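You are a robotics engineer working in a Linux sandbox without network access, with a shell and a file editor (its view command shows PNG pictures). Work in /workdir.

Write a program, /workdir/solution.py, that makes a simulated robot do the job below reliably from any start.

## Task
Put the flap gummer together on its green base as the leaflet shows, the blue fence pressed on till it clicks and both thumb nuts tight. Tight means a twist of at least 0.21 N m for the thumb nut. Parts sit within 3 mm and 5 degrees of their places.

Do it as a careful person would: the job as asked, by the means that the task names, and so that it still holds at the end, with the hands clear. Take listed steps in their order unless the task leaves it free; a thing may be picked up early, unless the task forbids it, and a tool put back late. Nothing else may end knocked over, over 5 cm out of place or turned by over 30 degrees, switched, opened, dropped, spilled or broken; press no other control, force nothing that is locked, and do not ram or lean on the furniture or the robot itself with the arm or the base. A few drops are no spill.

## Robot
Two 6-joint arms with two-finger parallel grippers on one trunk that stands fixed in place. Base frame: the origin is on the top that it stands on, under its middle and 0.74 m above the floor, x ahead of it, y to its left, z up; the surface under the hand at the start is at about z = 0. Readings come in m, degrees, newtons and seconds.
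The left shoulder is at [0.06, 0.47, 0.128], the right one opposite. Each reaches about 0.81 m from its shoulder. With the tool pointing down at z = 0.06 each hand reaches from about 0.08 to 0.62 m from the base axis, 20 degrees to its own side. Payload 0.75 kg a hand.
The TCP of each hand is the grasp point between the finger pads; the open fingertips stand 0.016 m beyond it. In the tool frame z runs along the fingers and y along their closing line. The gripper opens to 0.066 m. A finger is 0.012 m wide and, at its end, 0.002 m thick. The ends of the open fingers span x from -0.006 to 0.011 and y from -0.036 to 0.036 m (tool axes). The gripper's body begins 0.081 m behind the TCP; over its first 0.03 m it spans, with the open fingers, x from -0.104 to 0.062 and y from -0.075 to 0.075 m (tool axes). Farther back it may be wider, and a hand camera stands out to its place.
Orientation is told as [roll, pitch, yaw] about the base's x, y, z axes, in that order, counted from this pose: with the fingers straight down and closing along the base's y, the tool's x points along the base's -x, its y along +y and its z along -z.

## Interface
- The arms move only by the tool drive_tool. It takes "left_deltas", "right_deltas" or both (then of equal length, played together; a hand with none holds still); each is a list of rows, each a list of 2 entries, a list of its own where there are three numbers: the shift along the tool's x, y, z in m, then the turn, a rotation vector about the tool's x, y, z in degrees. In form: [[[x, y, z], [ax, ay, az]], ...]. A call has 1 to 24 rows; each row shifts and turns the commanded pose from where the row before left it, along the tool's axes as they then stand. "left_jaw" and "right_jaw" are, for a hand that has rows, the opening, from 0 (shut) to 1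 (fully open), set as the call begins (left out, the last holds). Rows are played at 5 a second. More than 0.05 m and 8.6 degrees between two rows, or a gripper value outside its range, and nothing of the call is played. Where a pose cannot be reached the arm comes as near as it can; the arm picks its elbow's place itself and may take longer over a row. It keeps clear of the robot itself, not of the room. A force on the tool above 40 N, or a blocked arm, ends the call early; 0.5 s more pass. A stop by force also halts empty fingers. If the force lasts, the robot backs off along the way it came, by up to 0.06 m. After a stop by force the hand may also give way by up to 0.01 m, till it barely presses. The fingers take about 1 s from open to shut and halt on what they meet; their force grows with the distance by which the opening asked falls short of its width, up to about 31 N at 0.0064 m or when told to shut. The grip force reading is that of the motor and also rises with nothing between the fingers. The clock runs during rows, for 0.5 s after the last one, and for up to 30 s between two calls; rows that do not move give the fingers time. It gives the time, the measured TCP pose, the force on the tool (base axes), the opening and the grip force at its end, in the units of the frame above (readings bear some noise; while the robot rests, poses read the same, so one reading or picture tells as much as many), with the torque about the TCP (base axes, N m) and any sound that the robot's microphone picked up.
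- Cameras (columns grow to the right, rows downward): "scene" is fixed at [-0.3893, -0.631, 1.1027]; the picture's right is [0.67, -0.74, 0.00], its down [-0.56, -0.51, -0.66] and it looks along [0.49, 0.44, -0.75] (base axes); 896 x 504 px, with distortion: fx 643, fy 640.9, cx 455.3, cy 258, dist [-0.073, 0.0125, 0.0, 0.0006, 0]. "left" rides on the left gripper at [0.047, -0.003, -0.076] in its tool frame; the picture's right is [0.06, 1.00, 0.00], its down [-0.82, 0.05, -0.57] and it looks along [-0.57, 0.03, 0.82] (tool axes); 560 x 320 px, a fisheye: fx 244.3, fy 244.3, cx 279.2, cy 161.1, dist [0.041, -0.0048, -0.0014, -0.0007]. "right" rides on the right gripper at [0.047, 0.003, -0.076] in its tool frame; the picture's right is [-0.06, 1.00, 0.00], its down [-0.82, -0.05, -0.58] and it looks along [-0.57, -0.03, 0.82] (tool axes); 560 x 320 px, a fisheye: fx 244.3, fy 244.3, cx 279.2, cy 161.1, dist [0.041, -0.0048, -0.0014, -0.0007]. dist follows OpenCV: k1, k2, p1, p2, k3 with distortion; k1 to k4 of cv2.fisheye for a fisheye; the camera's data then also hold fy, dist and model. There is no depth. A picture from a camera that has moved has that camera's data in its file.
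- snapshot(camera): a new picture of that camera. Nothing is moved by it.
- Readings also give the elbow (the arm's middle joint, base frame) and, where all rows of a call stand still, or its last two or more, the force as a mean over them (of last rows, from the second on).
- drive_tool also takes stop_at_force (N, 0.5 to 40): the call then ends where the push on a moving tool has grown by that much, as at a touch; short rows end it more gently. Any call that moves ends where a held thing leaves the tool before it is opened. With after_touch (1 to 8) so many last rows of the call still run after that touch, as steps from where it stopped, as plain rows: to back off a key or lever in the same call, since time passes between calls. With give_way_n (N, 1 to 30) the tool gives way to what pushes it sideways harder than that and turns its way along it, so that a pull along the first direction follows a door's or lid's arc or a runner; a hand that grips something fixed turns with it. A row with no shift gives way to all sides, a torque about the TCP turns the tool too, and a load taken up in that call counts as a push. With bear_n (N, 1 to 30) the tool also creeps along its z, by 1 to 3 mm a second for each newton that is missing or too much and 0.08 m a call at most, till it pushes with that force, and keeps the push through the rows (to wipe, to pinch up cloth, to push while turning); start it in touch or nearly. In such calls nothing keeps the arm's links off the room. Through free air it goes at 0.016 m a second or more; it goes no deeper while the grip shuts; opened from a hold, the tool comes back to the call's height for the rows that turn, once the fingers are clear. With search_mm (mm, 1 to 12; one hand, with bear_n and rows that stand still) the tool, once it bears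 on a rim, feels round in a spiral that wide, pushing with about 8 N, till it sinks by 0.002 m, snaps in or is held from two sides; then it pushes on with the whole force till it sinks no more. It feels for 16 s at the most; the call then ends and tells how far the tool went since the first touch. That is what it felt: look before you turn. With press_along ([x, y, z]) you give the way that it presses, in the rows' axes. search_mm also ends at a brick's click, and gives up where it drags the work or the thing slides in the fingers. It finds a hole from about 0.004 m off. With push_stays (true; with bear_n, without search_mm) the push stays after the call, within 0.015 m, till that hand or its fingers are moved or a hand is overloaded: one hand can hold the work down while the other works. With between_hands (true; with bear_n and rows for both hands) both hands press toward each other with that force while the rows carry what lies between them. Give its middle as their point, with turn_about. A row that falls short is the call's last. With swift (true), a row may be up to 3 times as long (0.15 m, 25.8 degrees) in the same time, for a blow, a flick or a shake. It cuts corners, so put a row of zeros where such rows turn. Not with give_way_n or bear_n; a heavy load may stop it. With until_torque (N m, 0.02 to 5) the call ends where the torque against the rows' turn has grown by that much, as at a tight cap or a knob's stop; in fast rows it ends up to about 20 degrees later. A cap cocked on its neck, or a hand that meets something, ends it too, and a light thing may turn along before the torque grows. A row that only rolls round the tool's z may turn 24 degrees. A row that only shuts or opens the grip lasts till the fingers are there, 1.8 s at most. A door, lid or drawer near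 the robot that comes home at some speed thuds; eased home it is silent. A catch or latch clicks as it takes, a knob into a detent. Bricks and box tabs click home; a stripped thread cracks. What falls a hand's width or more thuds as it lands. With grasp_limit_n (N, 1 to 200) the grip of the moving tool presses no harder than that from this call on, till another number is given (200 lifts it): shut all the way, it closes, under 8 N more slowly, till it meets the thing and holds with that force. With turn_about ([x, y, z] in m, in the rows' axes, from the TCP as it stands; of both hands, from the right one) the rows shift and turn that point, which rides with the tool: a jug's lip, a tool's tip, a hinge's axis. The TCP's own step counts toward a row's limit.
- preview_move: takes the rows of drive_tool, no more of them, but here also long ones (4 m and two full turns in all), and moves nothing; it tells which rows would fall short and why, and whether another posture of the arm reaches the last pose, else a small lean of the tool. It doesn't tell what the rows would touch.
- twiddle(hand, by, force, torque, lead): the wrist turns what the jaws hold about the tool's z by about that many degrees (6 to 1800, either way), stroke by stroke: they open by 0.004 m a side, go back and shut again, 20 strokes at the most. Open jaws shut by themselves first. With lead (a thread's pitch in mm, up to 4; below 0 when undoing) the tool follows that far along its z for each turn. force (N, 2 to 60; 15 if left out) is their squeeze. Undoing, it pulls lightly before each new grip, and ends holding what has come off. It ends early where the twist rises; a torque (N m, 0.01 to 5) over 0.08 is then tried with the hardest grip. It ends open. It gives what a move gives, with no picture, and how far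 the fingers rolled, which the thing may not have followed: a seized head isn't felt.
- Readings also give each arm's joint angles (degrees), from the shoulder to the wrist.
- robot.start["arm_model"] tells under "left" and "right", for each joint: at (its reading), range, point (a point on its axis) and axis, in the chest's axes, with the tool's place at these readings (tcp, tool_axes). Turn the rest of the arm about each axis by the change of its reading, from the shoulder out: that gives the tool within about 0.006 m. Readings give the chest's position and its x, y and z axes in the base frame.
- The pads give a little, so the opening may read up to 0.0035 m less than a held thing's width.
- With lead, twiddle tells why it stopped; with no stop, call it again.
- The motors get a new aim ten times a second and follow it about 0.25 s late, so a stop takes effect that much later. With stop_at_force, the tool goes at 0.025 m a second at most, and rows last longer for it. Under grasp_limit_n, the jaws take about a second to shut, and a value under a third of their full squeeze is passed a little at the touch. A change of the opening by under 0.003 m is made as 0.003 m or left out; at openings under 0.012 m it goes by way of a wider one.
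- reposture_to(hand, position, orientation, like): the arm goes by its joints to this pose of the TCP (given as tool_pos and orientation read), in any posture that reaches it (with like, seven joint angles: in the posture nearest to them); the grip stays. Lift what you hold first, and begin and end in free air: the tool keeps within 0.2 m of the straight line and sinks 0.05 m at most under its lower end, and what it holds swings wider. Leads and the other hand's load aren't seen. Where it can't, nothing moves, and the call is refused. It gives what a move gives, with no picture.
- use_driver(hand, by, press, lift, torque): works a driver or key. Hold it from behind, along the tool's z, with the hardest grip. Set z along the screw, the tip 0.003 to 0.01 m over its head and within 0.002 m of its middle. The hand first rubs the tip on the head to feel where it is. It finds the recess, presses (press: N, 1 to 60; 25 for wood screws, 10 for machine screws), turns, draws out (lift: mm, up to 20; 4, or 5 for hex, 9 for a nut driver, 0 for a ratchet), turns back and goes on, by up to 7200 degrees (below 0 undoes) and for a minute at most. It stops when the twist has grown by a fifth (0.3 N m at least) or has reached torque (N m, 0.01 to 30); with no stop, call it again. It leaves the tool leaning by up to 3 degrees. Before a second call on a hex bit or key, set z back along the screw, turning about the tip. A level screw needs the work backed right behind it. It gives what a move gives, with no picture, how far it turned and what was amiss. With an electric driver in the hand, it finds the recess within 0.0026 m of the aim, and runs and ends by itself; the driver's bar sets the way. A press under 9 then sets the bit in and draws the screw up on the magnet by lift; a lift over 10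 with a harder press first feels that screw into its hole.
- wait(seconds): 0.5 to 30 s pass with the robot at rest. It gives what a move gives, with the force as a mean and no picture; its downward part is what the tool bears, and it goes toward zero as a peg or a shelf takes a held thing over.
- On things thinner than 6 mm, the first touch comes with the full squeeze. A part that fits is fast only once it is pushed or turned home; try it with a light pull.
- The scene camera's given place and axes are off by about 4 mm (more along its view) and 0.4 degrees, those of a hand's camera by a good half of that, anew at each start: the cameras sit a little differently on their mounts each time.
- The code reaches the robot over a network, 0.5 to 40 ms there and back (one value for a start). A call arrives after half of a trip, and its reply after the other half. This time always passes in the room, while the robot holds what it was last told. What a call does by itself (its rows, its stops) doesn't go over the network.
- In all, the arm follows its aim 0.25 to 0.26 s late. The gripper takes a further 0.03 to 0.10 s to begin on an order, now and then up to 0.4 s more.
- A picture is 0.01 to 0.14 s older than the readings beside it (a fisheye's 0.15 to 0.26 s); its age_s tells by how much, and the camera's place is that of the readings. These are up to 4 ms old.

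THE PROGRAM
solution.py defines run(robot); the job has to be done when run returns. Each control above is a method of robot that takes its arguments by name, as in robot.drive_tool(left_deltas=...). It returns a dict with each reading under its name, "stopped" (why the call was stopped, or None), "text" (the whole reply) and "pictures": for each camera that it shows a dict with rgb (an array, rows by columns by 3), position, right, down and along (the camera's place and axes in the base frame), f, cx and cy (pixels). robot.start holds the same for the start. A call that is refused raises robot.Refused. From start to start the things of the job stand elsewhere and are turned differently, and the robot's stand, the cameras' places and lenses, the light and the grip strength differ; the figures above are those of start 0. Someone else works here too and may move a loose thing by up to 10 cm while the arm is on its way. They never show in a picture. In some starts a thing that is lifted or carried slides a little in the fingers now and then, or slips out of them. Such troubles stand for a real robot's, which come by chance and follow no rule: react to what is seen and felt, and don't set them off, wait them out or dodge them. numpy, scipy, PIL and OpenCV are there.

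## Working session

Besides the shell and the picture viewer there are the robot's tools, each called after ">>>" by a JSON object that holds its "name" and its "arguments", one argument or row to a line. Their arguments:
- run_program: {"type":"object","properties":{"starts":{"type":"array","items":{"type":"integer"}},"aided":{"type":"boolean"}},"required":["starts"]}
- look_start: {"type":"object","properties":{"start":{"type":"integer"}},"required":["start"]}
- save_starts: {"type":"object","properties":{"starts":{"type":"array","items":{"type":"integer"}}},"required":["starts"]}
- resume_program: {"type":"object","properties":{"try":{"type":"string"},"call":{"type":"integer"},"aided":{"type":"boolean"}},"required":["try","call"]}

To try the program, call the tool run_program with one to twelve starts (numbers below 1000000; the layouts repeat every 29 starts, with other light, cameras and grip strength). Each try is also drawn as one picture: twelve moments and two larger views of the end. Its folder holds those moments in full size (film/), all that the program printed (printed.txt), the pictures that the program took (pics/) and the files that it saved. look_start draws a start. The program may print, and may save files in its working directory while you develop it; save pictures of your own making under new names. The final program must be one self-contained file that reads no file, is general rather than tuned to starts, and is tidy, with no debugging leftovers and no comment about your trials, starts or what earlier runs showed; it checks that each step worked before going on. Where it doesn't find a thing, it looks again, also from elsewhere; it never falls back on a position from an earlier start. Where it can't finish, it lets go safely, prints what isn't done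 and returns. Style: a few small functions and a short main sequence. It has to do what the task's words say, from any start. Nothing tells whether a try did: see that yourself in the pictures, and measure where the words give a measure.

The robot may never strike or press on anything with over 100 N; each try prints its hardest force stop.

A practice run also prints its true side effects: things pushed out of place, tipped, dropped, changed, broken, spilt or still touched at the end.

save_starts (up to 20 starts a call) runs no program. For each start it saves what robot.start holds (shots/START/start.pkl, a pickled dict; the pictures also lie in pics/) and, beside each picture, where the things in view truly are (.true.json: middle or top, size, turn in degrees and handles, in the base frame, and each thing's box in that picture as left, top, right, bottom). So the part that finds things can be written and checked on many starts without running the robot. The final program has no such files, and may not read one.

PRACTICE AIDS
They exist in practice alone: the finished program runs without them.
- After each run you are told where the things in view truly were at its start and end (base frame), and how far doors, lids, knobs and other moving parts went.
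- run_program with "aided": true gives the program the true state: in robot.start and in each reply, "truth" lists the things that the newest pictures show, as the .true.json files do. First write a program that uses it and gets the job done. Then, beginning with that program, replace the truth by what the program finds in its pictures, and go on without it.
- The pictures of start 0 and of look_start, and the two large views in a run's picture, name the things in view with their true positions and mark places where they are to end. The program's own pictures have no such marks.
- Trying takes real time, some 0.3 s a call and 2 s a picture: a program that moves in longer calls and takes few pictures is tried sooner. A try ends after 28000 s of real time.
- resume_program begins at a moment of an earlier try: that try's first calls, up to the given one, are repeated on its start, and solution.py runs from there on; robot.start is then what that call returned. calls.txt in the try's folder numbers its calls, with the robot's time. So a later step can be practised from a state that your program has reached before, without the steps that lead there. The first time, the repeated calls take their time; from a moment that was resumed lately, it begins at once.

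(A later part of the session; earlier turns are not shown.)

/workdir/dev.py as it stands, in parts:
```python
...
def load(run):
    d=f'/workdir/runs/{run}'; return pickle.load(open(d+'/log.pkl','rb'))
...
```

```bash
cd /workdir && cat src/f_bench.py src/g_plan.py
```

```text
# ---------------------------------------------------------------- the bench

LEVERS = np.array([0.45, 0.45, 0.3, 0.2, 0.2, 0.14])


class Part(Thing):
    def __init__(self, kind, T):
        super().__init__(kind.shape, T)
        self.kind, self.seat = kind, None

    @property
    def middle(self):
        return self.pose[:3, 3]


class Bench:
    """The arms, and all that is known of what lies around them."""

    def __init__(self, robot):
        self.robot, self.random = robot, np.random.default_rng(0)
        self.arms = [Arm(robot, side) for side in ('left', 'right')]
        self.room, self.base, self.parts, self.headroom, self.busy = Room(self.arms), None, [], 0.16, None
        self.lost = {}
        picture = robot.start['pictures']['scene']
        self.scene = View(picture, camera_pose(picture))
        self.room.chart(self.scene)

    def loose(self, kind=None):
        return [part for part in self.parts if not part.seat and kind in (None, part.kind)]

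    def forget(self, part):
        self.parts.remove(part)
        self.lost[part.kind] = part.middle

    def built(self):
        """The base and what sits on it, as shapes and poses."""
        return [(BASE.shape, self.base), *((part.shape, self.base @ part.seat.pose) for part in self.parts if part.seat)]

    def lying(self, but=None):
        held = [arm.part for arm in self.arms]
        return [part for part in self.loose() if part is not but and part not in held]

    def bodies(self, near, but=None):
        """Shapes and poses that may hide what lies at a point."""
        bodies = self.built() + [(part.shape, part.pose) for part in self.lying(but)]
        return [(shape, T) for shape, T in bodies if norm(T[:2, 3] - near[:2]) < 0.13 + norm(shape.high[:2])]

    def obstacles(self, but=None, floor=-4 * MM):
        built = [] if self.base is None else [Thing(*body) for body in self.built()]
        return [level_at(floor), *self.room.things, *built, *self.lying(but)]

    def route(self, arm, goal, width):
        """Postures that lead to a goal by a short way that keeps well clear of everything."""
        things, load = self.obstacles(floor=self.headroom), apply(arm.held, arm.part.shape.dots) if arm.part else np.zeros((0, 3))
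        ways = arm.forward(arm.q + self.random.uniform(-0.6, 1.6, (150, 1)).clip(0, 1) * (goal - arm.q))
        ways[:, :2, 3] += (arm.shoulder[:2] - ways[:, :2, 3]) * self.random.uniform(-0.1, 0.3, (150, 1))
        ways[:, 2, 3] += self.random.uniform(0.02, 0.18, 150)
        nodes = arm.inverse(ways)
        nodes = nodes[arm.allows(nodes)]
        nodes = np.vstack([arm.q, goal, nodes[arm.clearance(nodes, width, things, load) > 0.025][:30]])
        length = norm((nodes[:, None] - nodes) * LEVERS, axis=-1) + 1e-3
        cost, gaps = length + 0.05, {}
        while True:
            before, path = dijkstra(cost, indices=1, return_predecessors=True)[1], [0]
            while path[-1] != 1:
                path.append(before[path[-1]])
            legs = list(zip(path, path[1:]))
            if all(leg in gaps for leg in legs):
                break
            for i, j in set(legs) - set(gaps):
                gap = arm.clearance(np.linspace(nodes[i], nodes[j], int(length[i, j] / 0.015) + 3), width, things, load)
                gaps[i, j] = gaps[j, i] = gap
                cost[i, j] = cost[j, i] = cost[i, j] + length[i, j] * 20 * np.mean((np.maximum(0.03 - gap, 0) / 0.02) ** 3)
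        gap = np.concatenate([gaps[leg] for leg in legs])
        if gap.min() < min(0, gap[0] - 5 * MM):
            raise Trouble(f'no clear way for the {arm.side} arm')
        return nodes[path[1:]]

    def travel(self, arm, goal, jaw=None):
        """Take an arm to a posture, with the other one out of the way."""
        self.park(self.arms[arm is self.arms[0]])
        self.swing(arm, goal, jaw)

    def swing(self, arm, goal, jaw=None):
        arm.find_command()
        arm.steer(self.route(arm, goal, max(arm.width, jaw or 0)), jaw=jaw, hold=1)

    def park(self, arm):
        if abs(arm.tool[1, 3]) < 0.37 or arm.tool[2, 3] < 0.2:
            goal = arm.inverse(flat(0.33, 0.87 * arm.shoulder[1], 0.25) @ DOWN)
            self.swing(arm, np.r_[goal[:5], np.clip(arm.q[5], -1, 1)])

    def outlooks(self, arm):
        """Postures high over the table with the hand pointing down."""
        swivels = np.sign(arm.shoulder[1]) * np.arange(-73, 18, 15) * DEG
        tools = [flat(*arm.shoulder[:2], 0.23, swivel) @ flat(reach, yaw=roll * DEG) @ DOWN
                 for swivel in swivels for reach in (0.26, 0.34, 0.42) for roll in range(-160, 161, 40)]
        q = arm.inverse(np.array(tools))
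        q = q[arm.allows(q)]
        return q[arm.clearance(q, 0.066, self.obstacles()) > 0.03]

    def look_over(self, points, wanted, arms=None):
        """Look from a new posture that shows much of some points. Gives the arm, its view and how well each shows."""
        choices = []
        for arm in arms or self.arms:
            q = self.outlooks(arm)
            local = (points - arm.forward(q)[:, None, :3, 3]) @ arm.forward(q)[:, :3, :3]
            pixels = arm.window.project(local).astype(np.float32)
            shown = cv2.remap(arm.openness, pixels, None, cv2.INTER_NEAREST)
            shown *= np.minimum(0.37 / norm(local - arm.mount[:3, 3], axis=-1), 1) ** 5
            gain = shown @ wanted / (1 + 0.5 * norm((q - arm.q) * LEVERS, axis=1))
            for earlier in arm.postures:
                gain *= 1 - 0.8 * np.exp(-(norm((q - earlier) * LEVERS, axis=1) / 0.15) ** 2)
            best = gain.argmax()
            choices.append((gain[best] * (1.0 if arm is self.busy else 0.7), arm, q[best], shown[best]))
        _, arm, q, shown = max(choices, key=lambda choice: choice[0])
        self.busy, arm.postures = arm, [*arm.postures[-15:], q]
        self.travel(arm, q, jaw=0.066)
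        return arm, arm.look(), shown

    def patch(self, middle, reach):
        """Points on the table within reach of a point and of an arm."""
        cells = self.room.cells[::7, ::7].reshape(-1, 3)
        reached = np.any([norm(cells[:, :2] - arm.shoulder[:2], axis=1) < 0.66 for arm in self.arms], axis=0)
        cells = cells[reached & (norm(cells[:, :2] - middle[:2], axis=1) < reach) & (cells[:, 0] > -0.05)]
        return cells[clearance(cells[:, None], 0, self.room.things) > 0]


# ---------------------------------------------------------------- finding things

def fit_base(bench, view, T, doubt, around=()):
    """Fit the base near the pose T, with those parts on it that have no play."""
    bodies, around = [(BASE.shape, T)], list(around)
    for part in bench.parts:
        if part.seat:
            (around if part.kind in (PAN, GUMMER, RUBBER) else bodies).append((part.shape, T @ part.seat.pose))
    fit = fit_pose(view, bodies, doubt, around, coarse=False)
    for _ in range(2):
        if fit.share < 0.72:
            again = fit_pose(view, [(shape, fit.pose @ inv(T) @ at) for shape, at in bodies], doubt, around)
            fit = max(fit, again, key=lambda fit: fit.share)
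    return fit


def find_base(bench):
    """Find the base, and from several views of it learn how far each arm's joints are from their readings."""
    guesses = spot(bench.scene, BASE, np.array([0.3, 0.0]), 0.4)
    aim = guesses[0][1] if guesses else None
    for arm in bench.arms:
        for _ in range(12):
            points = bench.patch(np.array([0.3, 0.0]), 0.3) if aim is None else apply(aim, BASE.shape.dots[::10])
            _, view, _ = bench.look_over(points, np.ones(len(points)), [arm])
            for _, T in spot(view, BASE, points.mean(0), 0.3, 1):
                fit = fit_base(bench, view, T, spread(9, 2.5))
                fit = fit_pose(view, [(BASE.shape, fit.pose)], spread(4, 1), coarse=False)
                if fit.share > 0.6 and fit.count > 150:
                    arm.note(view, fit)
                    aim = bench.base = calibrate(bench.arms, fit.pose)
            if len(arm.sightings) >= 4:
                break
        else:
            raise Trouble(f'the {arm.side} hand does not see the green base')


def level(kind, T):
    """The pose T without the tilt that a part at rest cannot have."""
    return flat(*T[:3, 3], heading(T)) @ pose(turn=(0, -np.arcsin(T[2, 0]) * kind.rolls, 0))


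def recognise(bench, view, kind, T, but=None):
    """Fit a part that was spotted at T; the fit's quality is 0 unless it is convincing."""
    ways = (0, np.pi) if kind.symmetry == 1 else (0,)
    around = bench.bodies(T[:3, 3], but)
    if kind.rolls:
        fit = fit_part(view, kind, T, around, 4, 14, 7, ways)
        fit = fit_part(view, kind, level(kind, fit.pose), around, 2, 6, 4)
    else:
        fit = fit_part(view, kind, T, around, 4 + 4 * (kind is REST), 3, 0.7, ways)
    fit.quality = fit.share * fit.colour ** 0.5 * min(fit.count / 60, 1) ** 0.5 * (fit.share > 0.62 and fit.colour > 0.25)
    return fit


def claimed(bench, kind, T):
    """Whether a known part of the same colour lies at this place."""
    alike = [Thing(part.shape, bench.base @ part.seat.pose) if part.seat else part
             for part in bench.parts if part.kind.colour == kind.colour]
    return clearance(T[None, None, :3, 3] + UP * (kind.face[2] / 2 - kind.rise), 0, alike)[0] < 6 * MM


def missing(bench, kind):
    return kind.count - sum(part.kind is kind for part in bench.parts)


def gather(bench, views, kinds, middle, reach):
    """Add the parts of these kinds that show best in some views, as far as any are missing."""
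    for kind in kinds:
        rollers = [(part.shape, part.pose) for part in bench.lying() if part.kind.rolls]
        spots = [(score, view, T) for view in views if missing(bench, kind)
                 for score, T in spot(view, kind, middle, reach, covers=rollers)]
        spots = [found for found in sorted(spots, key=lambda found: -found[0]) if not claimed(bench, kind, found[2])]
        fits, tried = [], []
        for score, view, T in spots:
            if sum(norm(T[:2, 3] - at) < 0.02 for at in tried) < 3 and len(tried) < 6 + 4 * missing(bench, kind):
                tried.append(T[:2, 3])
                fit = recognise(bench, view, kind, T)
                fits.append((fit.quality * score, level(kind, fit.pose)))
        for quality, T in sorted(fits, key=lambda fit: -fit[0]):
            if quality > 0.2 and missing(bench, kind) and not claimed(bench, kind, T):
                bench.parts.append(Part(kind, T))


def survey(bench):
    """Look over all the table around the base, chart it and find the parts."""
    views, middle = [], bench.base[:3, 3]
    points = bench.patch(middle, 0.58)
    unseen = np.ones(len(points))
    while unseen.mean() > 0.05 and len(views) < 24:
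        _, view, shown = bench.look_over(points, unseen)
        unseen *= 1 - 0.9 * shown
        views.append(view)
        bench.room.chart(view)
        unseen *= clearance(points[:, None], 0, bench.room.things) > 0
    gather(bench, views, KINDS, middle, 0.6)
    bench.room.erase([Thing(BASE.shape, bench.base), *bench.parts])
    bench.headroom = 0.035


def search(bench, kind, near, reaches=(0.13, 0.3, 0.6)):
    """Look for a missing part, in ever wider circles round a point. Gives whether it was found."""
    count = missing(bench, kind)
    for reach in reaches:
        points = bench.patch(near, reach)
        unseen = np.ones(len(points))
        for _ in range(3 + int(40 * reach ** 2)):
            _, view, shown = bench.look_over(points, unseen)
            unseen *= 1 - 0.7 * shown
            gather(bench, [view], [kind], near, reach + 0.05)
            if missing(bench, kind) < count:
                return True
    return False


# ---------------------------------------------------------------- planning

LIFT = 0.06


def ease(arm, tools, rise, opening, things):
    """How easily the arm holds each of some poses and goes straight up from it: 0 at best, -inf if it cannot."""
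    heights = np.linspace(0, rise, int(rise / 0.035) + 2)
    q = arm.inverse(np.stack([raised(tools, height) for height in heights], -3))
    room = arm.room(q).min(-2) / DEG
    able = (room.min(-1) > 0) & (np.ptp(q[..., 5], axis=-1) < 1)
    q, opening = q[able], np.broadcast_to(opening, able.shape)[able].repeat(len(heights))
    gap = arm.clearance(q.reshape(-1, 6), opening, things, most=5 * MM).reshape(len(q), len(heights)).min(1)
    strain = (np.maximum([2.5, 0, 25, 0, 4, 18] - room[able], 0) / [1.2, 1, 12, 1, 3, 15]).sum(1)
    score = np.full(able.shape, -np.inf)
    score[able] = np.where(gap > 0, -(3.5 - gap / MM * 0.7) ** 2 - strain ** 2, -np.inf)
    return score


def opening(width):
    return np.minimum(width + 18 * MM, 66 * MM)


def picking(arm, kind, poses, things, grips=slice(None), turns=slice(None)):
    """Ease of picking a part up from each pose, with each turn of its symmetry and each grip."""
    tools = poses[:, None, None] @ kind.turns[turns, None] @ kind.grips[grips]
    return ease(arm, tools, LIFT, opening(kind.widths[grips]), things) + kind.turn_merit[turns, None]


def putting(arm, kind, poses, rise, things, grips=slice(None)):
    """Ease of putting a part down at each pose with each grip."""
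    return ease(arm, poses[:, None] @ kind.grips[grips], rise, kind.widths[grips] + 8 * MM, things)


class Move:
    """Which arm carries a part, by which turn and grip, and to where: a seat, or else a pose on the table."""

    def __init__(self, score, arm=None, part=None, turn=0, grip=0, goal=None, seat=None):
        self.score, self.arm, self.part, self.turn, self.grip, self.goal, self.seat = score, arm, part, turn, grip, goal, seat


def best_of(moves):
    return max([Move(-np.inf), *moves], key=lambda move: move.score)


def scatter(bench, kind, points):
    """Poses of a part that stands at each point, turned at random, and its dots."""
    poses = np.array([flat(*at, bench.random.uniform(-np.pi, np.pi)) for at in points + UP * kind.rise])
    return poses, kind.shape.dots @ poses[:, :3, :3].swapaxes(1, 2) + poses[:, None, :3, 3]


def free_spots(bench, kind, things, aside):
    """Poses at which a part can lie, and how good each is: on bare table or, for a moment, on a board of the gummer."""
    cells = bench.patch(bench.base[:3, 3], 0.5)
    cells = cells[bench.room.room_at(cells) > 0.02]
    odds = 0.15 + np.exp(-(cells[:, 1] / 0.12) ** 2)
    at = bench.random.choice(cells, 1500, p=odds / odds.sum()) + bench.random.uniform(-0.018, 0.018, (1500, 3)) * [1, 1, 0]
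    poses, dots = scatter(bench, kind, at)
    gap = np.minimum(bench.room.room_at(dots).min(1), clearance(dots, 0, things[1:]) - 5 * MM)
    spots, scores = [poses[gap > 0.01]], [-((0.03 - gap[gap > 0.01].clip(max=0.03)) / 0.012) ** 2]
    for board in [part for part in bench.parts if part.seat and part.kind in (FEED, DELIVERY) and not aside]:
        top = bench.base @ board.seat.pose @ flat(z=board.kind.face[2])
        poses, dots = scatter(bench, kind, apply(top, bench.random.uniform(-1, 1, (150, 3)) * [0.03, 0.004, 0]))
        fits = (abs(apply(inv(top), dots)[..., 1]).max(1) < 0.022) & (clearance(dots + 5 * MM * UP, 0, things) > 4 * MM)
        spots, scores = [*spots, poses[fits]], [*scores, np.full(fits.sum(), -3)]
    return np.concatenate(spots), np.concatenate(scores)


def to_come(bench, kind):
    """What will stand on the base by the time the last part of a kind is needed."""
    last = max(index for index, seat in enumerate(LEAFLET) if seat.kind is kind)
    return [Thing(BASE.shape, bench.base), *(Thing(seat.kind.shape, bench.base @ seat.pose) for seat in LEAFLET[:last])]


def plan(bench, part, seat, things, direct=True):
    """The best next move of a part toward its seat: straight there, or by way of a free spot on the table."""
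    kind, moves, first, last = part.kind, [], {}, {}
    seats = bench.base @ seat.pose @ (kind.turns if kind is NUT else kind.turns[:1])
    for arm in bench.arms:
        first[arm] = picking(arm, kind, part.pose[None], things)[0] + kind.merit
        last[arm] = putting(arm, kind, seats, seat.hover, things, kind.seating)
        totals = first[arm][:, None, kind.seating] + last[arm]
        turn, at, grip = np.unravel_index(totals.argmax(), totals.shape)
        moves += direct * [Move(totals.max(), arm, part, turn, kind.seating[grip], seats[at], seat)]
        last[arm] = last[arm].max(0) + kind.merit[kind.seating]
    if best_of(moves).score > max(scores.max() for scores in last.values()) - 5:
        return best_of(moves)
    spots, onward = free_spots(bench, kind, things, not direct)
    fixed = [thing for thing in things if not isinstance(thing, Part)] + ([] if direct else to_come(bench, kind))
    ahead = [np.full(len(spots), -60)]
    for arm, scores in last.items():
        grips = np.argsort(-scores)[:8 if kind is not NUT else 1]
        again = picking(arm, kind, spots, fixed, kind.seating[grips], slice(kind.symmetry))
        ahead.append((again.max(1) + scores[grips]).max(1))
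    onward = onward + np.max(ahead, axis=0) - 3 - 2 * norm(spots[:, :2, 3] - bench.base[:2, 3], axis=1)
    best = np.argsort(-onward)[:250]
    for arm, picks in first.items():
        grips = np.argsort(-picks.max(0))[:12]
        totals = putting(arm, kind, spots[best], LIFT, things, grips) + picks.max(0)[grips] + onward[best, None]
        at, grip = np.unravel_index(totals.argmax(), totals.shape)
        moves.append(Move(totals.max(), arm, part, picks[:, grips[grip]].argmax(), grips[grip], spots[best[at]]))
    return best_of(moves)


def hemmed_in(bench, part):
    """Whether a part would be much harder to take once the parts before it are built up."""
    now, later = (max((picking(arm, part.kind, part.pose[None], things) + part.kind.merit).max() for arm in bench.arms)
                  for things in (bench.obstacles(part), bench.obstacles(part) + to_come(bench, part.kind)))
    return later < now - 6


def lying_on(bench, thing):
    """The loose parts that lie on a thing, or reach well over it."""
    length, width, _ = (thing.shape.high - thing.shape.low) / MM
    middle = (thing.shape.high + thing.shape.low) / 2 * [1, 1, 0]
    above = Thing(Shape(slab(length, width, -100, 200, 'white')), thing.pose @ pose(middle))
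    return [part for part in bench.lying(thing) if part.kind is not REST and part.middle[2] > thing.pose[2, 3] + 5 * MM
            and clearance(apply(part.pose, part.shape.dots * [1, 0.3, 1])[None], 0, [above])[0] < -2 * MM]


def set_aside(bench, part):
    """The best move that takes a part out of the way, or else what lies on it."""
    part = [*lying_on(bench, part), part][0]
    return plan(bench, part, next(seat for seat in LEAFLET if seat.kind is part.kind), bench.obstacles(part), direct=False)


def next_move(bench, seat):
    """What to carry next so as to fill a seat: a part for it, or one that is in the way."""
    on_base = lying_on(bench, Thing(BASE.shape, bench.base))
    parts = [part for part in on_base if part.kind is seat.kind] or bench.loose(seat.kind)
    if not parts:
        raise Trouble(f'no {seat.kind.name} is to be seen')
    best = best_of(plan(bench, part, seat, bench.obstacles(part)) for part in parts)
    part = best.part or parts[0]
    near = [other for other in bench.loose() if other.kind is not REST and norm(other.middle - bench.base[:3, 3]) < 0.28]
    hemmed = [other for other in near if seat is LEAFLET[0] and hemmed_in(bench, other)]
    for other in on_base + hemmed + lying_on(bench, part):
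        move = set_aside(bench, other)
        if move.part and other is not part:
            return move
    if best.score < -20:
        for other in sorted(bench.lying(part), key=lambda other: norm(other.middle - part.middle))[:3]:
            things = [thing for thing in bench.obstacles(part) if thing is not other]
            if other.kind is not REST and plan(bench, part, seat, things).score > best.score + 10:
                move = set_aside(bench, other)
                if move.part:
                    return move
    return best
```

```bash
cd /workdir && cat spy.py resume.py xnut.py tl.py show.py dev.py
```

```text
# ---- development only: logs every call
import pickle as _pickle, time as _time, traceback as _tb, io as _io, zlib as _zlib, base64 as _b64
np.set_printoptions(suppress=True, linewidth=200)
SPY = None
STATE = None
CHECK = {}
def say(*items):
    out = []
    for it in items:
        if isinstance(it, np.ndarray) and it.shape == (4, 4):
            v = vector(it); out.append('[%.1f %.1f %.1f | %.1f %.1f %.1f]' % (*(v[:3] / MM), *(v[3:] / DEG)))
        else: out.append(str(it))
    print('%4d' % (len(SPY.log) + SPY.first if SPY else 0), *out)
def brief(r, side):
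    extra = {k: v for k, v in r.items() if v is not None and not k.startswith(('chest', 'left', 'right')) and k not in ('text', 't', 'truth', 'pictures')}
    return 'F %s %s' % (r[side + '_contact_force'], extra or '')
def checkpoint(bench, seat):
    if SPY is None: return
    r = bench.room
    CHECK[LEAFLET.index(seat)] = dict(call=len(SPY.log) + SPY.first, base=bench.base, lost={k.name: v for k, v in bench.lost.items()},
        parts=[(p.kind.name, p.pose, LEAFLET.index(p.seat) if p.seat else None) for p in bench.parts],
        arms=[{k: getattr(a, k).copy() if hasattr(getattr(a, k), 'copy') else getattr(a, k) for k in ('offsets', 'sightings', 'command', 'adrift', 'learned', 'mount', 'read', 'width')} for a in bench.arms],
        bare=np.packbits(r.bare), known=np.packbits(r.known), corner=r.corner, sheets=[t.pose for t in r.things[len(r.robot) + 1:]])
def restore(robot, st, start):
    robot.start = dict(start, **{k: v for k, v in robot.start.items() if k not in ('pictures', 'arm_model')})
    now = robot.start; robot.start = start
    b = Bench(robot); robot.start = now; r = b.room
    b.base, b.headroom = st['base'], 0.035
    KN = {k.name: k for k in KINDS}
    for name, T, seat in st['parts']:
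        b.parts.append(Part(KN[name], T)); b.parts[-1].seat = None if seat is None else LEAFLET[seat]
    for a, d in zip(b.arms, st['arms']):
        a.take(now); a.__dict__.update(d)
    n = r.bare.size
    r.bare = np.unpackbits(st['bare'])[:n].reshape(r.bare.shape) > 0; r.known = np.unpackbits(st['known'])[:n].reshape(r.bare.shape) > 0
    r.corner = st['corner']; r.erase([])
    walls = Shape(box(0, 1000, -3000, 1000, -1000, 2000, 'table'), box(-3000, 1000, 0, 1000, -1000, 2000, 'table'))
    r.things = [*r.robot, Thing(walls, flat(*r.corner)), *(Thing(Shape(box(0, 100, -212, 212, 0, 305, 'white')), T) for T in st['sheets'])]
    return b
class Spy:
    def __init__(s, robot):
        s.robot, s.start, s.Refused, s.log, s.first = robot, robot.start, robot.Refused, [], 0
    def __getattr__(s, name):
        def call(**kw):
            try:
                r = getattr(s.robot, name)(**kw)
            except s.Refused as e:
                s.log.append((name, kw, 'refused: %s' % e)); print('REFUSED', name, e); raise
            s.log.append((name, kw, r))
            if r.get('stopped') or any('sound' in k or 'heard' in k for k in r): say('!!', name, brief(r, kw.get('hand') or ('left' if 'left_deltas' in kw else 'right')))
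            return r
        return call
FITS = []
_fit_pose = fit_pose
def fit_pose(view, bodies, doubt, around=(), coarse=True):
    fit = _fit_pose(view, bodies, doubt, around, coarse)
    if SPY is not None and view.fisheye:
        import sys
        names = {id(k.shape): k.name for k in (*KINDS, BASE)}
        pack = lambda bs: [(names.get(id(s)), T) for s, T in bs]
        f = sys._getframe(1); who = [f.f_code.co_name, f.f_back.f_code.co_name]
        FITS.append(dict(n=getattr(view, 'n', 0), who=who, camera=view.pose, tool=view.hiding[0][1] if view.hiding else None, bodies=pack(bodies), around=pack(around), doubt=doubt, coarse=coarse, pose=fit.pose, share=fit.share, count=fit.count))
    return fit
_look = Arm.look
def _look2(self):
    v = _look(self); v.n = len(SPY.log) if SPY else 0
    return v
Arm.look = _look2
_run = run
def run(robot):
    global SPY
    SPY = Spy(robot); start = robot.start
    try:
        if STATE:
            st, start, first, last = _pickle.loads(_zlib.decompress(_b64.b64decode(STATE))); SPY.first = st['call']
            resumed(restore(SPY, st, start), first, last)
        else:
            _run(SPY)
    except Exception:
        print(_tb.format_exc())
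    finally:
        print('\n' * 40 + 'cpu', round(_time.process_time()), 'calls', len(SPY.log))
        _pickle.dump((start, SPY.log), open('log.pkl', 'wb')); _pickle.dump(CHECK, open('check.pkl', 'wb')); _pickle.dump(FITS, open('fits.pkl', 'wb'))
def resumed(bench, first, last):
    for seat in LEAFLET[first:last]:
        fill(bench, seat)
    for arm in bench.arms:
        bench.park(arm)
"""resume.py RUN FIRST [LAST] [extra.py]: builds a solution.py that goes on from a checkpoint"""
import sys,pickle,glob,zlib,base64,os
d=f'/workdir/runs/{sys.argv[1]}'; first=int(sys.argv[2]); last=int(sys.argv[3]) if len(sys.argv)>3 else 99
st=pickle.load(open(d+'/check.pkl','rb'))[first]; start=pickle.load(open(d+'/log.pkl','rb'))[0]
for p in start['pictures'].values(): p['rgb']=p['rgb']//8*8
open('/workdir/state.py','w').write('STATE = %r\n'%base64.b64encode(zlib.compress(pickle.dumps((st,start,first,last)))))
os.system('/workdir/build.sh state.py '+' '.join(sys.argv[4:]))
print('try',os.path.basename(d),'call',st['call'],os.path.getsize('/workdir/solution.py'))
_slide_home=slide_home
def slide_home(bench, arm, goal):
    if arm.part.kind is not NUT: return _slide_home(bench, arm, goal)
    lower(arm, goal, 7); arm.play(hold=1); arm.look()
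    say([t for t in arm.reply.get('truth', []) if 'nut' in t['name']])
    if height(arm, goal) > 1.4*MM:
        arm.bear(6, 4, search_mm=3); say('searched', inv(goal) @ arm.tool @ arm.held); arm.look()
    return True
"""tl.py RUN name [from to]: timeline of the truth of things with that name, when it changes"""
import sys,pickle
st,log=pickle.load(open(f'/workdir/runs/{sys.argv[1]}/log.pkl','rb')); last=None
lo,hi=(int(sys.argv[3]),int(sys.argv[4])) if len(sys.argv)>3 else (0,1e9)
for n,(name,kw,r) in enumerate(log,1):
    if isinstance(r,dict) and r.get('truth') and lo<=n<=hi:
        now=sorted((*[round(c*1000) for c in t['centre']],t['yaw'],t.get('tilt')) for t in r['truth'] if any(w in t['name'] for w in sys.argv[2].split(',')))
        if now and now!=last: print(n,name,*now); last=now
from dev import *
SH={k.name:k.shape for k in (*KINDS,BASE)}
class Run:
    def __init__(s,run):
        d=f'/workdir/runs/{run}'; s.start,s.log=pickle.load(open(d+'/log.pkl','rb')); s.fits=pickle.load(open(d+'/fits.pkl','rb'))
        s.first=0
        try: s.first=int(open(d+'/printed.txt').read().split()[0]) if 'STATE = b' in open(d+'/solution.py').read() else 0
        except Exception: pass
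    def at(s,n): return [f for f in s.fits if f['n']==n]
    def view(s,n):
        name,kw,r=s.log[n-1]; side=kw['camera']; f=s.at(n)[0]
        w=next(l[2][side+'_width'] for l in s.log[n-2::-1] if isinstance(l[2],dict) and side+'_width' in l[2])
        v=View(r['pictures'][side],f['camera'],[(finger_shape(w),f['tool'])]); v.tool=f['tool']; v.truth=r.get('truth'); v.width=w; return v
    def bodies(s,f,key='bodies',fitted=False):
        M=f['pose']@inv(f['bodies'][0][1]) if fitted else np.eye(4)
        return [(SH[n],M@T) for n,T in f[key]]
    def refit(s,f,v=None):
        return fit_pose(v or s.view(f['n']),s.bodies(f),f['doubt'],s.bodies(f,'around'),f['coarse'])
    def picture(s,n,k=2.5,refit=False):
        v=s.view(n); best={}
        for f in s.at(n):
            if refit:
                g=s.refit(f,v); print(n,f['who'],f['bodies'][0][0],'%.2f %d -> %.2f %d'%(f['share'],f['count'],g.share,g.count),(vector(inv(f['pose'])@g.pose)*[1e3,1e3,1e3,57.3,57.3,57.3]).round(1)); f=dict(f,pose=g.pose,share=g.share)
            key=f['bodies'][0][0]
            if key not in best or f['share']>best[key]['share']+.1: best[key]=f
        im=cv2.resize((200*v.image[...,::-1].clip(0,1.35)**.7).astype(np.uint8),None,fx=k,fy=k,interpolation=cv2.INTER_CUBIC)
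        for f,c in zip(best.values(),[(0,0,255),(255,255,0),(255,0,255)]*9):
            for p in (Edges(v,s.bodies(f,fitted=True),s.bodies(f,'around'),gap=2.5,most=3000).pixels+.5)*k-.5: cv2.circle(im,tuple((p*16).round().astype(int)),12,c,-1,cv2.LINE_AA,4)
        im=cv2.rotate(im,cv2.ROTATE_180); cv2.putText(im,str(n),(8,24),0,.8,(0,255,255),2); return im
if __name__=='__main__':
    a=sys.argv[1:]; refit='r' in a; crop='c' in a; a=[x for x in a if x not in 'rc']
    ims=[]
    for x in a:
        if '_' in x: R=Run(x); continue
        im=R.picture(int(x),3 if crop else 1.7,refit); ims.append(im[100:,380:1300] if crop else im)
    mont(ims,'/workdir/v/a.png',2)
"""development helpers"""
import sys,pickle,cv2,numpy as np,glob,json,time
sys.path.insert(0,'/workdir')
from mont import mont
np.set_printoptions(precision=3,suppress=True,linewidth=170)
G={'say':lambda *a:0,'brief':lambda *a:0,'checkpoint':lambda *a:0}
for f in sorted(glob.glob('/workdir/src/[a-y]_*.py')):
    exec(compile(open(f).read(),f,'exec'),G)
globals().update({k:v for k,v in G.items() if not k.startswith('__')})
def draw(v,items,k=3,crop=None,around=(),im=None,rot=True):
    im=cv2.resize((200*v.image[...,::-1].clip(0,1.35)**.7).astype(np.uint8),None,fx=k,fy=k,interpolation=cv2.INTER_CUBIC)
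    uv=Edges(v,items,around,gap=2,most=3000).pixels if items else []
    for p in (np.array(uv)+.5)*k-.5: cv2.circle(im,tuple((p*16).round().astype(int)),12 if k>1.5 else 6,(0,0,255),-1,cv2.LINE_AA,4)
    if crop is not None and len(uv):
        lo=(np.maximum(uv.min(0)-crop,0)*k).astype(int); hi=((uv.max(0)+crop)*k).astype(int); im=im[lo[1]:hi[1],lo[0]:hi[0]]
    return cv2.rotate(im,cv2.ROTATE_180) if rot else im
def tool(r,h):
    T=np.eye(4);T[:3,:3]=Rotation.from_euler('xyz',r[h+'_orientation'],degrees=True).as_matrix();T[:3,3]=r[h+'_tool_pos'];return T@DOWN
def campose(p):
    u,_,v=np.linalg.svd(np.array([p['right'],p['down'],p['along']]).T); T=np.eye(4); T[:3,:3]=u@v; T[:3,3]=p['position']; return T
SV=[0,1,6,12,18,19,20,24,25,13,15,22]
def survey(s): return [l for l in pickle.load(open(f'/workdir/runs/008_start{s}/log.pkl','rb')) if 'pic' in l]
def start(s): return pickle.load(open(f'/workdir/shots/{s%29}/start.pkl','rb'))
class Fake:
    def __init__(s,st): s.start=st
    def snapshot(s,camera): return {'pictures':{camera:s.pic}}
def replay(arm,l):
    arm.take(l['r']); arm.robot.pic=l['pic']; return arm.look()
KN={k.name:k for k in KINDS}
def true_pose(t):
    k=KN[t['name']]; yaw=t['yaw']*DEG+(np.pi/2 if t['size'][0]<t['size'][1] else 0)
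    c=np.array(t['centre']); T=flat(*c,yaw)
    return T@pose(-(k.shape.low+k.shape.high)/2)
def truths(L):
    out={}
    for l in L:
        for t in l['truth'] or []: out[(t['name'],round(t['centre'][0],2),round(t['centre'][1],2))]=t
    return list(out.values())
def calibrated(s):
    base,off=pickle.load(open('/workdir/cal8.pkl','rb'))[s]; rb=Fake(start(s)); arms={h:Arm(rb,h) for h in('left','right')}
    for a,o in zip(arms.values(),off): a.offsets=o[:len(a.offsets)]
    return base,arms
def load(run):
    d=f'/workdir/runs/{run}'; return pickle.load(open(d+'/log.pkl','rb'))
def shots(run,offsets=None):
    """list of (arm side, view, tool, width, call number, truth) for every snapshot of a run"""
    st,log=load(run); rb=Fake(st); arms={h:Arm(rb,h) for h in('left','right')}; out=[]
    if offsets is not None:
        for a,o in zip(arms.values(),offsets): a.offsets=o
    for n,(name,kw,r) in enumerate(log):
        if name=='snapshot' and kw['camera'] in arms:
            a=arms[kw['camera']]; rb.pic=r['pictures'][a.side]; v=a.look(); v.tool,v.side,v.width,v.n,v.truth=a.tool,a.side,a.width,n+1,r.get('truth'); out.append(v)
        elif isinstance(r,dict) and 'left_width' in r:
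            for a in arms.values(): a.take(r)
    return out
def errors(parts,truth,shift=np.zeros(3)):
    out=[]; tr=[t for t in truth if t['name'] in KN]
    for p in parts:
        c=apply(p.pose,(p.shape.low+p.shape.high)/2)
        ts=[t for t in tr if t['name']==p.kind.name]
        if not ts: out.append(f'{p.kind.name}: no truth'); continue
        t=min(ts,key=lambda t:norm(c-t['centre'])); d=(c-t['centre'])/MM
        a=((heading(p.pose)-heading(true_pose(t)))/DEG+90)%180-90
        if norm(d[:2])>10 or abs(d[2])>6 or (abs(a)>4 and p.kind is not NUT): out.append(f'{p.kind.name}: {d.round()} {a:.0f}')
    return out
```

```bash
cd /workdir && ls runs/017_start6 && grep -n "MOVE thumb" -A200 runs/017_start6/printed.txt | cut -c1-420 | grep -v '^[0-9]*-$' | head -90
```

```text
calls.txt
check.pkl
film
film.png
fits.pkl
log.pkl
pics
printed.txt
solution.py
422: 534 MOVE thumb nut left score -5.0 relay grip [2.2 0.0 20.2 | 20.4 0.0 178.8] from [471.8 26.2 0.1 | 0.0 0.0 130.0] to [454.3 126.8 0.0 | 0.0 0.0 84.5]
423- 537    follow 0.91 0.89 127 [3.0 -1.1 4.3 | 0.1 0.4 -2.1]
424- 539    follow 0.88 0.87 133 [1.9 -0.5 0.2 | 0.0 0.6 -2.2]
425- 541    follow 0.87 0.85 121 [0.6 -0.4 -1.8 | -0.2 0.4 -1.0]
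426- 541       trim [ 0.    0.    0.    0.28 -0.66  0.89] [ 2.2 -1.   0.5 -1. ]
427- 542       trim [ 0.    0.    0.   -0.01  0.13  0.21] [-0.3  0.3 -0.1 -0.2]
428- 543    grasp miss [-0.9 -0.4 0.2 | 0.4 -0.5 0.0]
429- 544    width 29.2 [-0.5 -0.0 -0.0 | -0.0 -0.4 0.0]
430- 546    held 0.83 119 [-3.4 -0.0 1.9 | 0.0 -0.4 0.0]
431- 548    held 0.83 118 [-3.3 -0.0 1.9 | 0.0 -0.3 0.0]
432- 550    lowered -1 [0.0 0.1 0.2 | 0.0 0.0 -0.1] F [1.6, -1.2, 6.6] 
433: 553 MOVE thumb nut left score -0.0 seat grip [0.0 0.0 19.5 | 0.0 0.0 180.0] from [454.1 126.8 1.7 | 0.0 0.0 84.4] to [333.7 124.3 111.0 | 0.0 0.0 89.9]
434- 555    follow 0.91 0.92 118 [0.6 1.1 3.1 | -0.1 -0.0 -0.5]
435- 557    follow 0.89 0.86 145 [0.6 0.3 0.2 | -0.4 0.2 -0.7]
436- 559    follow 0.89 0.82 169 [0.1 -0.5 -0.9 | -0.6 0.4 -0.7]
437- 559       trim [ 0.    0.    0.   -0.2  -0.2   0.61] [ 0.1 -1.  -0.  -0.6]
438- 560    grasp miss [-0.8 -0.4 0.2 | -0.1 -0.6 0.6]
439- 561    width 29.2 [-1.6 0.0 -1.7 | 0.0 -0.9 0.0]
440- 563    held 0.91 172 [-2.9 0.0 0.4 | -0.0 -2.7 -0.0]
441- 565    held 0.87 167 [-2.7 -0.1 0.1 | 0.0 -2.7 0.0]
442- 565    base 0.73 537 [-0.0 -0.1 0.4 | 0.1 0.0 -0.1]
443- 565   over entry [-0.2 -0.5 23.2 | -0.1 -0.1 -0.0]
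444- 567    held 0.80 155 [-2.9 -0.1 0.3 | 0.0 -2.9 0.0]
445- 567    base 0.69 472 [0.0 -1.6 -0.3 | -0.8 0.1 0.1]
446- 567   over entry [-1.1 0.3 6.3 | -0.0 -0.6 -0.2]
447- 567       trim [ 0.    0.    0.    0.22  0.19 -0.17] [ 1.1 -0.2  0.1  0.2]
448- 568       trim [ 0.    0.    0.   -0.09 -0.09  0.17] [-0.5  0.1 -0.  -0.2]
449- 569   dipped [1.1 0.3 1.7 | 0.4 -1.7 0.3] F [-3.0, 3.2, 4.4] 
450- 570    lowered -1 [0.2 0.3 -1.5 | 0.3 -0.3 0.1] F [4.9, -6.2, 0.0] 
451- 571    lowered -4 [0.1 0.3 -3.2 | 0.2 -0.1 -0.1] F [3.6, -4.6, -0.7] 
452- 572    lowered -6 [0.1 0.5 -4.1 | 0.1 -0.0 0.1] F [2.7, -4.0, 5.5] 
453- 573    lowered -8 [0.1 0.4 -4.1 | -0.2 0.3 0.1] F [0.8, -2.1, 11.7] 
454- 575 [{'name': 'thumb nut', 'centre': [0.068, -0.186, 0.008], 'size': [0.031, 0.031, 0.015], 'yaw': 93.0, 'tilt': 0, 'foot_top_z': [0.0, 0.015]}, {'name': 'thumb nut', 'centre': [0.331, 0.122, 0.126], 'size': [0.031, 0.031, 0.015], 'yaw': -166.0, 'tilt': 0, 'foot_top_z': [0.118, 0.133]}]
455- 576 F [1.3, -2.3, 1.0] {'fingers rolled': 506.0, 'strokes': 6} [0.06, 0.01, 0.03] [{'name': 'thumb nut', 'centre': [0.068, -0.186, 0.008], 'size': [0.031, 0.031, 0.015], 'yaw': 93.0, 'tilt': 0, 'foot_top_z': [0.0, 0.015]}, {'name': 'thumb nut', 'centre': [0.331, 0.122, 0.124], 'size': [0.031, 0.031, 0.015], 'yaw': 54.0, 'tilt': 0, 'foot_top_z': [0.117, 0.132]}]
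456- 576   turned [1.0 3.7 4.2 | 6.9 -0.9 -108.2]
457- 578 F [-0.3, 0.9, -0.8] {'fingers rolled': 490.0, 'strokes': 6} [-0.05, -0.09, 0.06] [{'name': 'thumb nut', 'centre': [0.068, -0.186, 0.008], 'size': [0.031, 0.031, 0.015], 'yaw': 93.0, 'tilt': 0, 'foot_top_z': [0.0, 0.015]}, {'name': 'thumb nut', 'centre': [0.331, 0.122, 0.122], 'size': [0.031, 0.031, 0.015], 'yaw': -73.0, 'tilt': 0, 'foot_top_z': [0.115, 0.13]}]
458- 578   turned [4.0 5.0 3.6 | 8.1 -0.7 -116.6]
459- 580 F [0.2, -0.7, 0.2] {'fingers rolled': 186.0, 'strokes': 4} [0.01, 0.0, 0.04] [{'name': 'thumb nut', 'centre': [0.068, -0.186, 0.008], 'size': [0.031, 0.031, 0.015], 'yaw': 93.0, 'tilt': 0, 'foot_top_z': [0.0, 0.015]}, {'name': 'thumb nut', 'centre': [0.331, 0.122, 0.122], 'size': [0.031, 0.031, 0.015], 'yaw': 98.0, 'tilt': 0, 'foot_top_z': [0.114, 0.129]}]
460- 580   turned [2.5 5.2 7.4 | 8.7 -1.6 -115.6]
461- 582 F [-1.0, 2.0, -1.1] {'fingers rolled': 346.0, 'strokes': 6} [-0.07, -0.11, 0.07] [{'name': 'thumb nut', 'centre': [0.068, -0.186, 0.008], 'size': [0.031, 0.031, 0.015], 'yaw': 93.0, 'tilt': 0, 'foot_top_z': [0.0, 0.015]}, {'name': 'thumb nut', 'centre': [0.331, 0.122, 0.121], 'size': [0.031, 0.031, 0.015], 'yaw': 120.0, 'tilt': 0, 'foot_top_z': [0.113, 0.128]}]
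462- 582   turned [5.2 5.0 0.3 | 9.5 -1.2 -114.8]
463- 584 !! twiddle F [-0.1, -0.4, 0.8] {'stopped': 'the grip shut on nothing', 'fingers rolled': 128.0, 'strokes': 2}
464- 584 F [-0.1, -0.4, 0.8] {'stopped': 'the grip shut on nothing', 'fingers rolled': 128.0, 'strokes': 2} [0.0, 0.06, -0.04] [{'name': 'thumb nut', 'centre': [0.068, -0.186, 0.008], 'size': [0.031, 0.031, 0.015], 'yaw': 93.0, 'tilt': 0, 'foot_top_z': [0.0, 0.015]}, {'name': 'thumb nut', 'centre': [0.331, 0.122, 0.12], 'size': [0.031, 0.031, 0.015], 'yaw': 25.0, 'tilt': 0, 'foot_top_z': [0.113, 0.128]}]
465- 584   turned [-8.9 -15.7 -1.1 | 9.0 -0.7 -137.7]
466-the left arm does not reach
467-Traceback (most recent call last):
468-  File "solution.py", line 1554, in fill
469-    carry(bench, next_move(bench, seat))
470-    ~~~~~^^^^^^^^^^^^^^^^^^^^^^^^^^^^^^^
471-  File "solution.py", line 1525, in carry
472-    insert(bench, move)
473-    ~~~~~~^^^^^^^^^^^^^
474-  File "solution.py", line 1508, in insert
475-    release(arm, seat.hover)
476-    ~~~~~~~^^^^^^^^^^^^^^^^^
477-  File "solution.py", line 1398, in release
478-    arm.glide(raised(arm.tool, 0.02), pace=5 * MM, learn=False)
479-    ~~~~~~~~~^^^^^^^^^^^^^^^^^^^^^^^^^^^^^^^^^^^^^^^^^^^^^^^^^^
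480-  File "solution.py", line 811, in glide
481-    raise Trouble(f'the {self.side} arm does not reach')
482-<run_path>.Trouble: the left arm does not reach
484-During handling of the above exception, another exception occurred:
486-Traceback (most recent call last):
487-  File "solution.py", line 1652, in run
488-    _run(SPY)
489-    ~~~~^^^^^
490-  File "solution.py", line 1571, in run
491-    fill(bench, seat)
492-    ~~~~^^^^^^^^^^^^^
493-  File "solution.py", line 1557, in fill
494-    recover(bench)
495-    ~~~~~~~^^^^^^^
496-  File "solution.py", line 1539, in recover
497-    arm.glide(raised(arm.tool, LIFT))
498-    ~~~~~~~~~^^^^^^^^^^^^^^^^^^^^^^^^
499-  File "solution.py", line 811, in glide
500-    raise Trouble(f'the {self.side} arm does not reach')
501-<run_path>.Trouble: the left arm does not reach
543-cpu 94 calls 586
```

```bash
cd /workdir && python - <<'E'
import pickle
for s in (6,22,1):
    st,log=pickle.load(open(f'runs/017_start{s}/log.pkl','rb'))
    for n,(name,kw,r) in enumerate(log,1):
        if name=='twiddle' and isinstance(r,dict):
            print(s,n,kw); print(r['text'][:1500]); print([k for k in r]); break
E
python - <<'E'
import pickle
for s in (6,22,1):
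    print(s,{k:v['call'] for k,v in pickle.load(open(f'/workdir/runs/017_start{s}/check.pkl','rb')).items()})
E
```

```text
6 576 {'hand': 'left', 'by': 1800, 'force': 15, 'torque': 0.3, 'lead': 1.25}
t: 873.4
left_tool_pos: [0.3309, 0.1218, 0.134]
left_orientation: [-2.7, -2.6, 163.0]
left_contact_force: [1.3, -2.3, 1.0]
left_mean force: [1.94, -2.26, 2.05]
left_wrist_torque: [0.06, 0.01, 0.03]
left_width: 0.0659
left_grasp_force: 0.0
left_joint angles: [52.4, 20.2, 0.0, 80.5, -0.7, 83.0, -144.5]
left_elbow: [0.157, 0.344, 0.3889]
right_tool_pos: [0.3272, -0.4172, 0.2479]
right_orientation: [-1.0, 3.6, 72.3]
right_contact_force: [0.3, 0.9, -0.3]
right_mean force: [0.09, 0.01, -0.12]
right_wrist_torque: [-0.03, -0.01, 0.02]
right_width: 0.027
right_grasp_force: 0.1
right_joint angles: [13.8, -15.7, 0.0, 103.0, -3.6, 93.8, -58.8]
right_elbow: [0.037, -0.476, 0.4332]
chest position: [0.0001, 0.0001, 0.1281]
chest axes: [[1.0, 0.0, 0.0], [0.0, 1.0, 0.0], [0.0, 0.0, 1.0]]
fingers rolled: 506.0
strokes: 6
['stopped', 'text', 't', 'left_tool_pos', 'left_orientation', 'left_contact_force', 'left_mean force', 'left_wrist_torque', 'left_width', 'left_grasp_force', 'left_joint angles', 'left_elbow', 'right_tool_pos', 'right_orientation', 'right_contact_force', 'right_mean force', 'right_wrist_torque', 'right_width', 'right_grasp_force', 'right_joint angles', 'right_elbow', 'chest position', 'chest axes', 'fingers rolled', 'strokes', 'truth', 'pictures']
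22 716 {'hand': 'left', 'by': 1800, 'force': 15, 'torque': 0.3, 'lead': 1.25}
t: 1228.6
left_tool_pos: [0.3323, 0.2201, 0.1339]
left_orientation: [-1.8, 2.5, 162.4]
left_contact_force: [0.3, -1.4, 0.1]
left_mean force: [0.24, -0.39, 0.0]
left_wrist_torque: [-0.02, -0.08, 0.05]
left_width: 0.0467
left_grasp_force: 0.0
left_joint angles: [44.0, 3.5, 0.0, 104.0, -2.9, 71.0, -152.7]
left_elbow: [0.1159, 0.4161, 0.4241]
right_tool_pos: [0.3309, -0.4099, 0.2551]
right_orientation: [2.1, -1.7, 38.1]
right_contact_force: [-0.2, -0.4, -0.8]
right_mean force: [0.31, 0.27, -0.08]
right_wrist_torque: [0.01, -0.01, -0.02]
right_width: 0.0399
right_grasp_force: 0.1
right_joint angles: [10.6, -15.6, 0.0, 101.5, 2.6, 93.6, -27.4]
right_elbow: [0.037, -0.474, 0.4329]
chest position: [0.0, -0.0001, 0.1279]
chest axes: [[1.0, 0.0, 0.0], [0.0, 1.0, 0.0], [0.0, 0.0, 1.0]]
fingers rolled: 1190.0
strokes: 7
['stopped', 'text', 't', 'left_tool_pos', 'left_orientation', 'left_contact_force', 'left_mean force', 'left_wrist_torque', 'left_width', 'left_grasp_force', 'left_joint angles', 'left_elbow', 'right_tool_pos', 'right_orientation', 'right_contact_force', 'right_mean force', 'right_wrist_torque', 'right_width', 'right_grasp_force', 'right_joint angles', 'right_elbow', 'chest position', 'chest axes', 'fingers rolled', 'strokes', 'truth', 'pictures']
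1 553 {'hand': 'left', 'by': 1800, 'force': 15, 'torque': 0.3, 'lead': 1.25}
t: 855.3
left_tool_pos: [0.2849, 0.1755, 0.1375]
left_orientation: [-1.2, 2.0, -82.8]
left_contact_force: [0.0, -1.3, 0.5]
left_mean force: [0.56, -0.95, 1.05]
left_wrist_torque: [0.05, 0.07, 0.08]
left_width: 0.0661
left_grasp_force: 0.0
left_joint angles: [52.6, 5.9, 0.0, 100.1, 0.0, 76.2, -30.3]
left_elbow: [0.1149, 0.398, 0.4199]
right_tool_pos: [0.3263, -0.4055, 0.2488]
right_orientation: [2.4, -2.0, 71.1]
right_contact_force: [-0.2, 1.1, 0.5]
right_mean force: [0.12, -0.19, -0.09]
right_wrist_torque: [-0.02, 0.01, 0.01]
right_width: 0.0398
right_grasp_force: 0.2
right_joint angles: [11.5, -15.4, 0.0, 102.5, 2.9, 93.9, -59.5]
right_elbow: [0.038, -0.474, 0.433]
chest position: [-0.0002, 0.0001, 0.1281]
chest axes: [[1.0, 0.0, 0.0], [0.0, 1.0, 0.0], [0.0, 0.0, 1.0]]
fingers rolled: 713.0
strokes: 6
['stopped', 'text', 't', 'left_tool_pos', 'left_orientation', 'left_contact_force', 'left_mean force', 'left_wrist_torque', 'left_width', 'left_grasp_force', 'left_joint angles', 'left_elbow', 'right_tool_pos', 'right_orientation', 'right_contact_force', 'right_mean force', 'right_wrist_torque', 'right_width', 'right_grasp_force', 'right_joint angles', 'right_elbow', 'chest position', 'chest axes', 'fingers rolled', 'strokes', 'truth', 'pictures']
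6 {0: 65, 1: 89, 2: 121, 3: 156, 4: 183, 5: 206, 6: 245, 7: 293, 8: 328, 9: 392, 10: 419, 11: 466, 12: 504, 13: 534}
22 {0: 63, 1: 108, 2: 164, 3: 223, 4: 251, 5: 313, 6: 335, 7: 379, 8: 415, 9: 445, 10: 471, 11: 586, 12: 641, 13: 672, 14: 723}
1 {0: 64, 1: 90, 2: 123, 3: 160, 4: 192, 5: 217, 6: 244, 7: 321, 8: 362, 9: 394, 10: 419, 11: 447, 12: 481, 13: 508, 14: 560}
```

```bash
cd /workdir && python show.py c 017_start6 559 563 567 && python - <<'E'
import pickle,cv2,numpy as np
st,log=pickle.load(open('/workdir/runs/017_start6/log.pkl','rb'))
ims=[]
for n in (559,563,567,575):
    name,kw,r=log[n-1]; im=r['pictures']['left']['rgb'][...,::-1]
    im=cv2.rotate(im,cv2.ROTATE_180)[70:230,200:360]
    ims.append(cv2.resize(im,None,fx=4,fy=4,interpolation=cv2.INTER_CUBIC))
cv2.imwrite('/workdir/v/b.png',np.vstack([np.hstack(ims[:2]),np.hstack(ims[2:])]))
E
```

```text
(no output)
```

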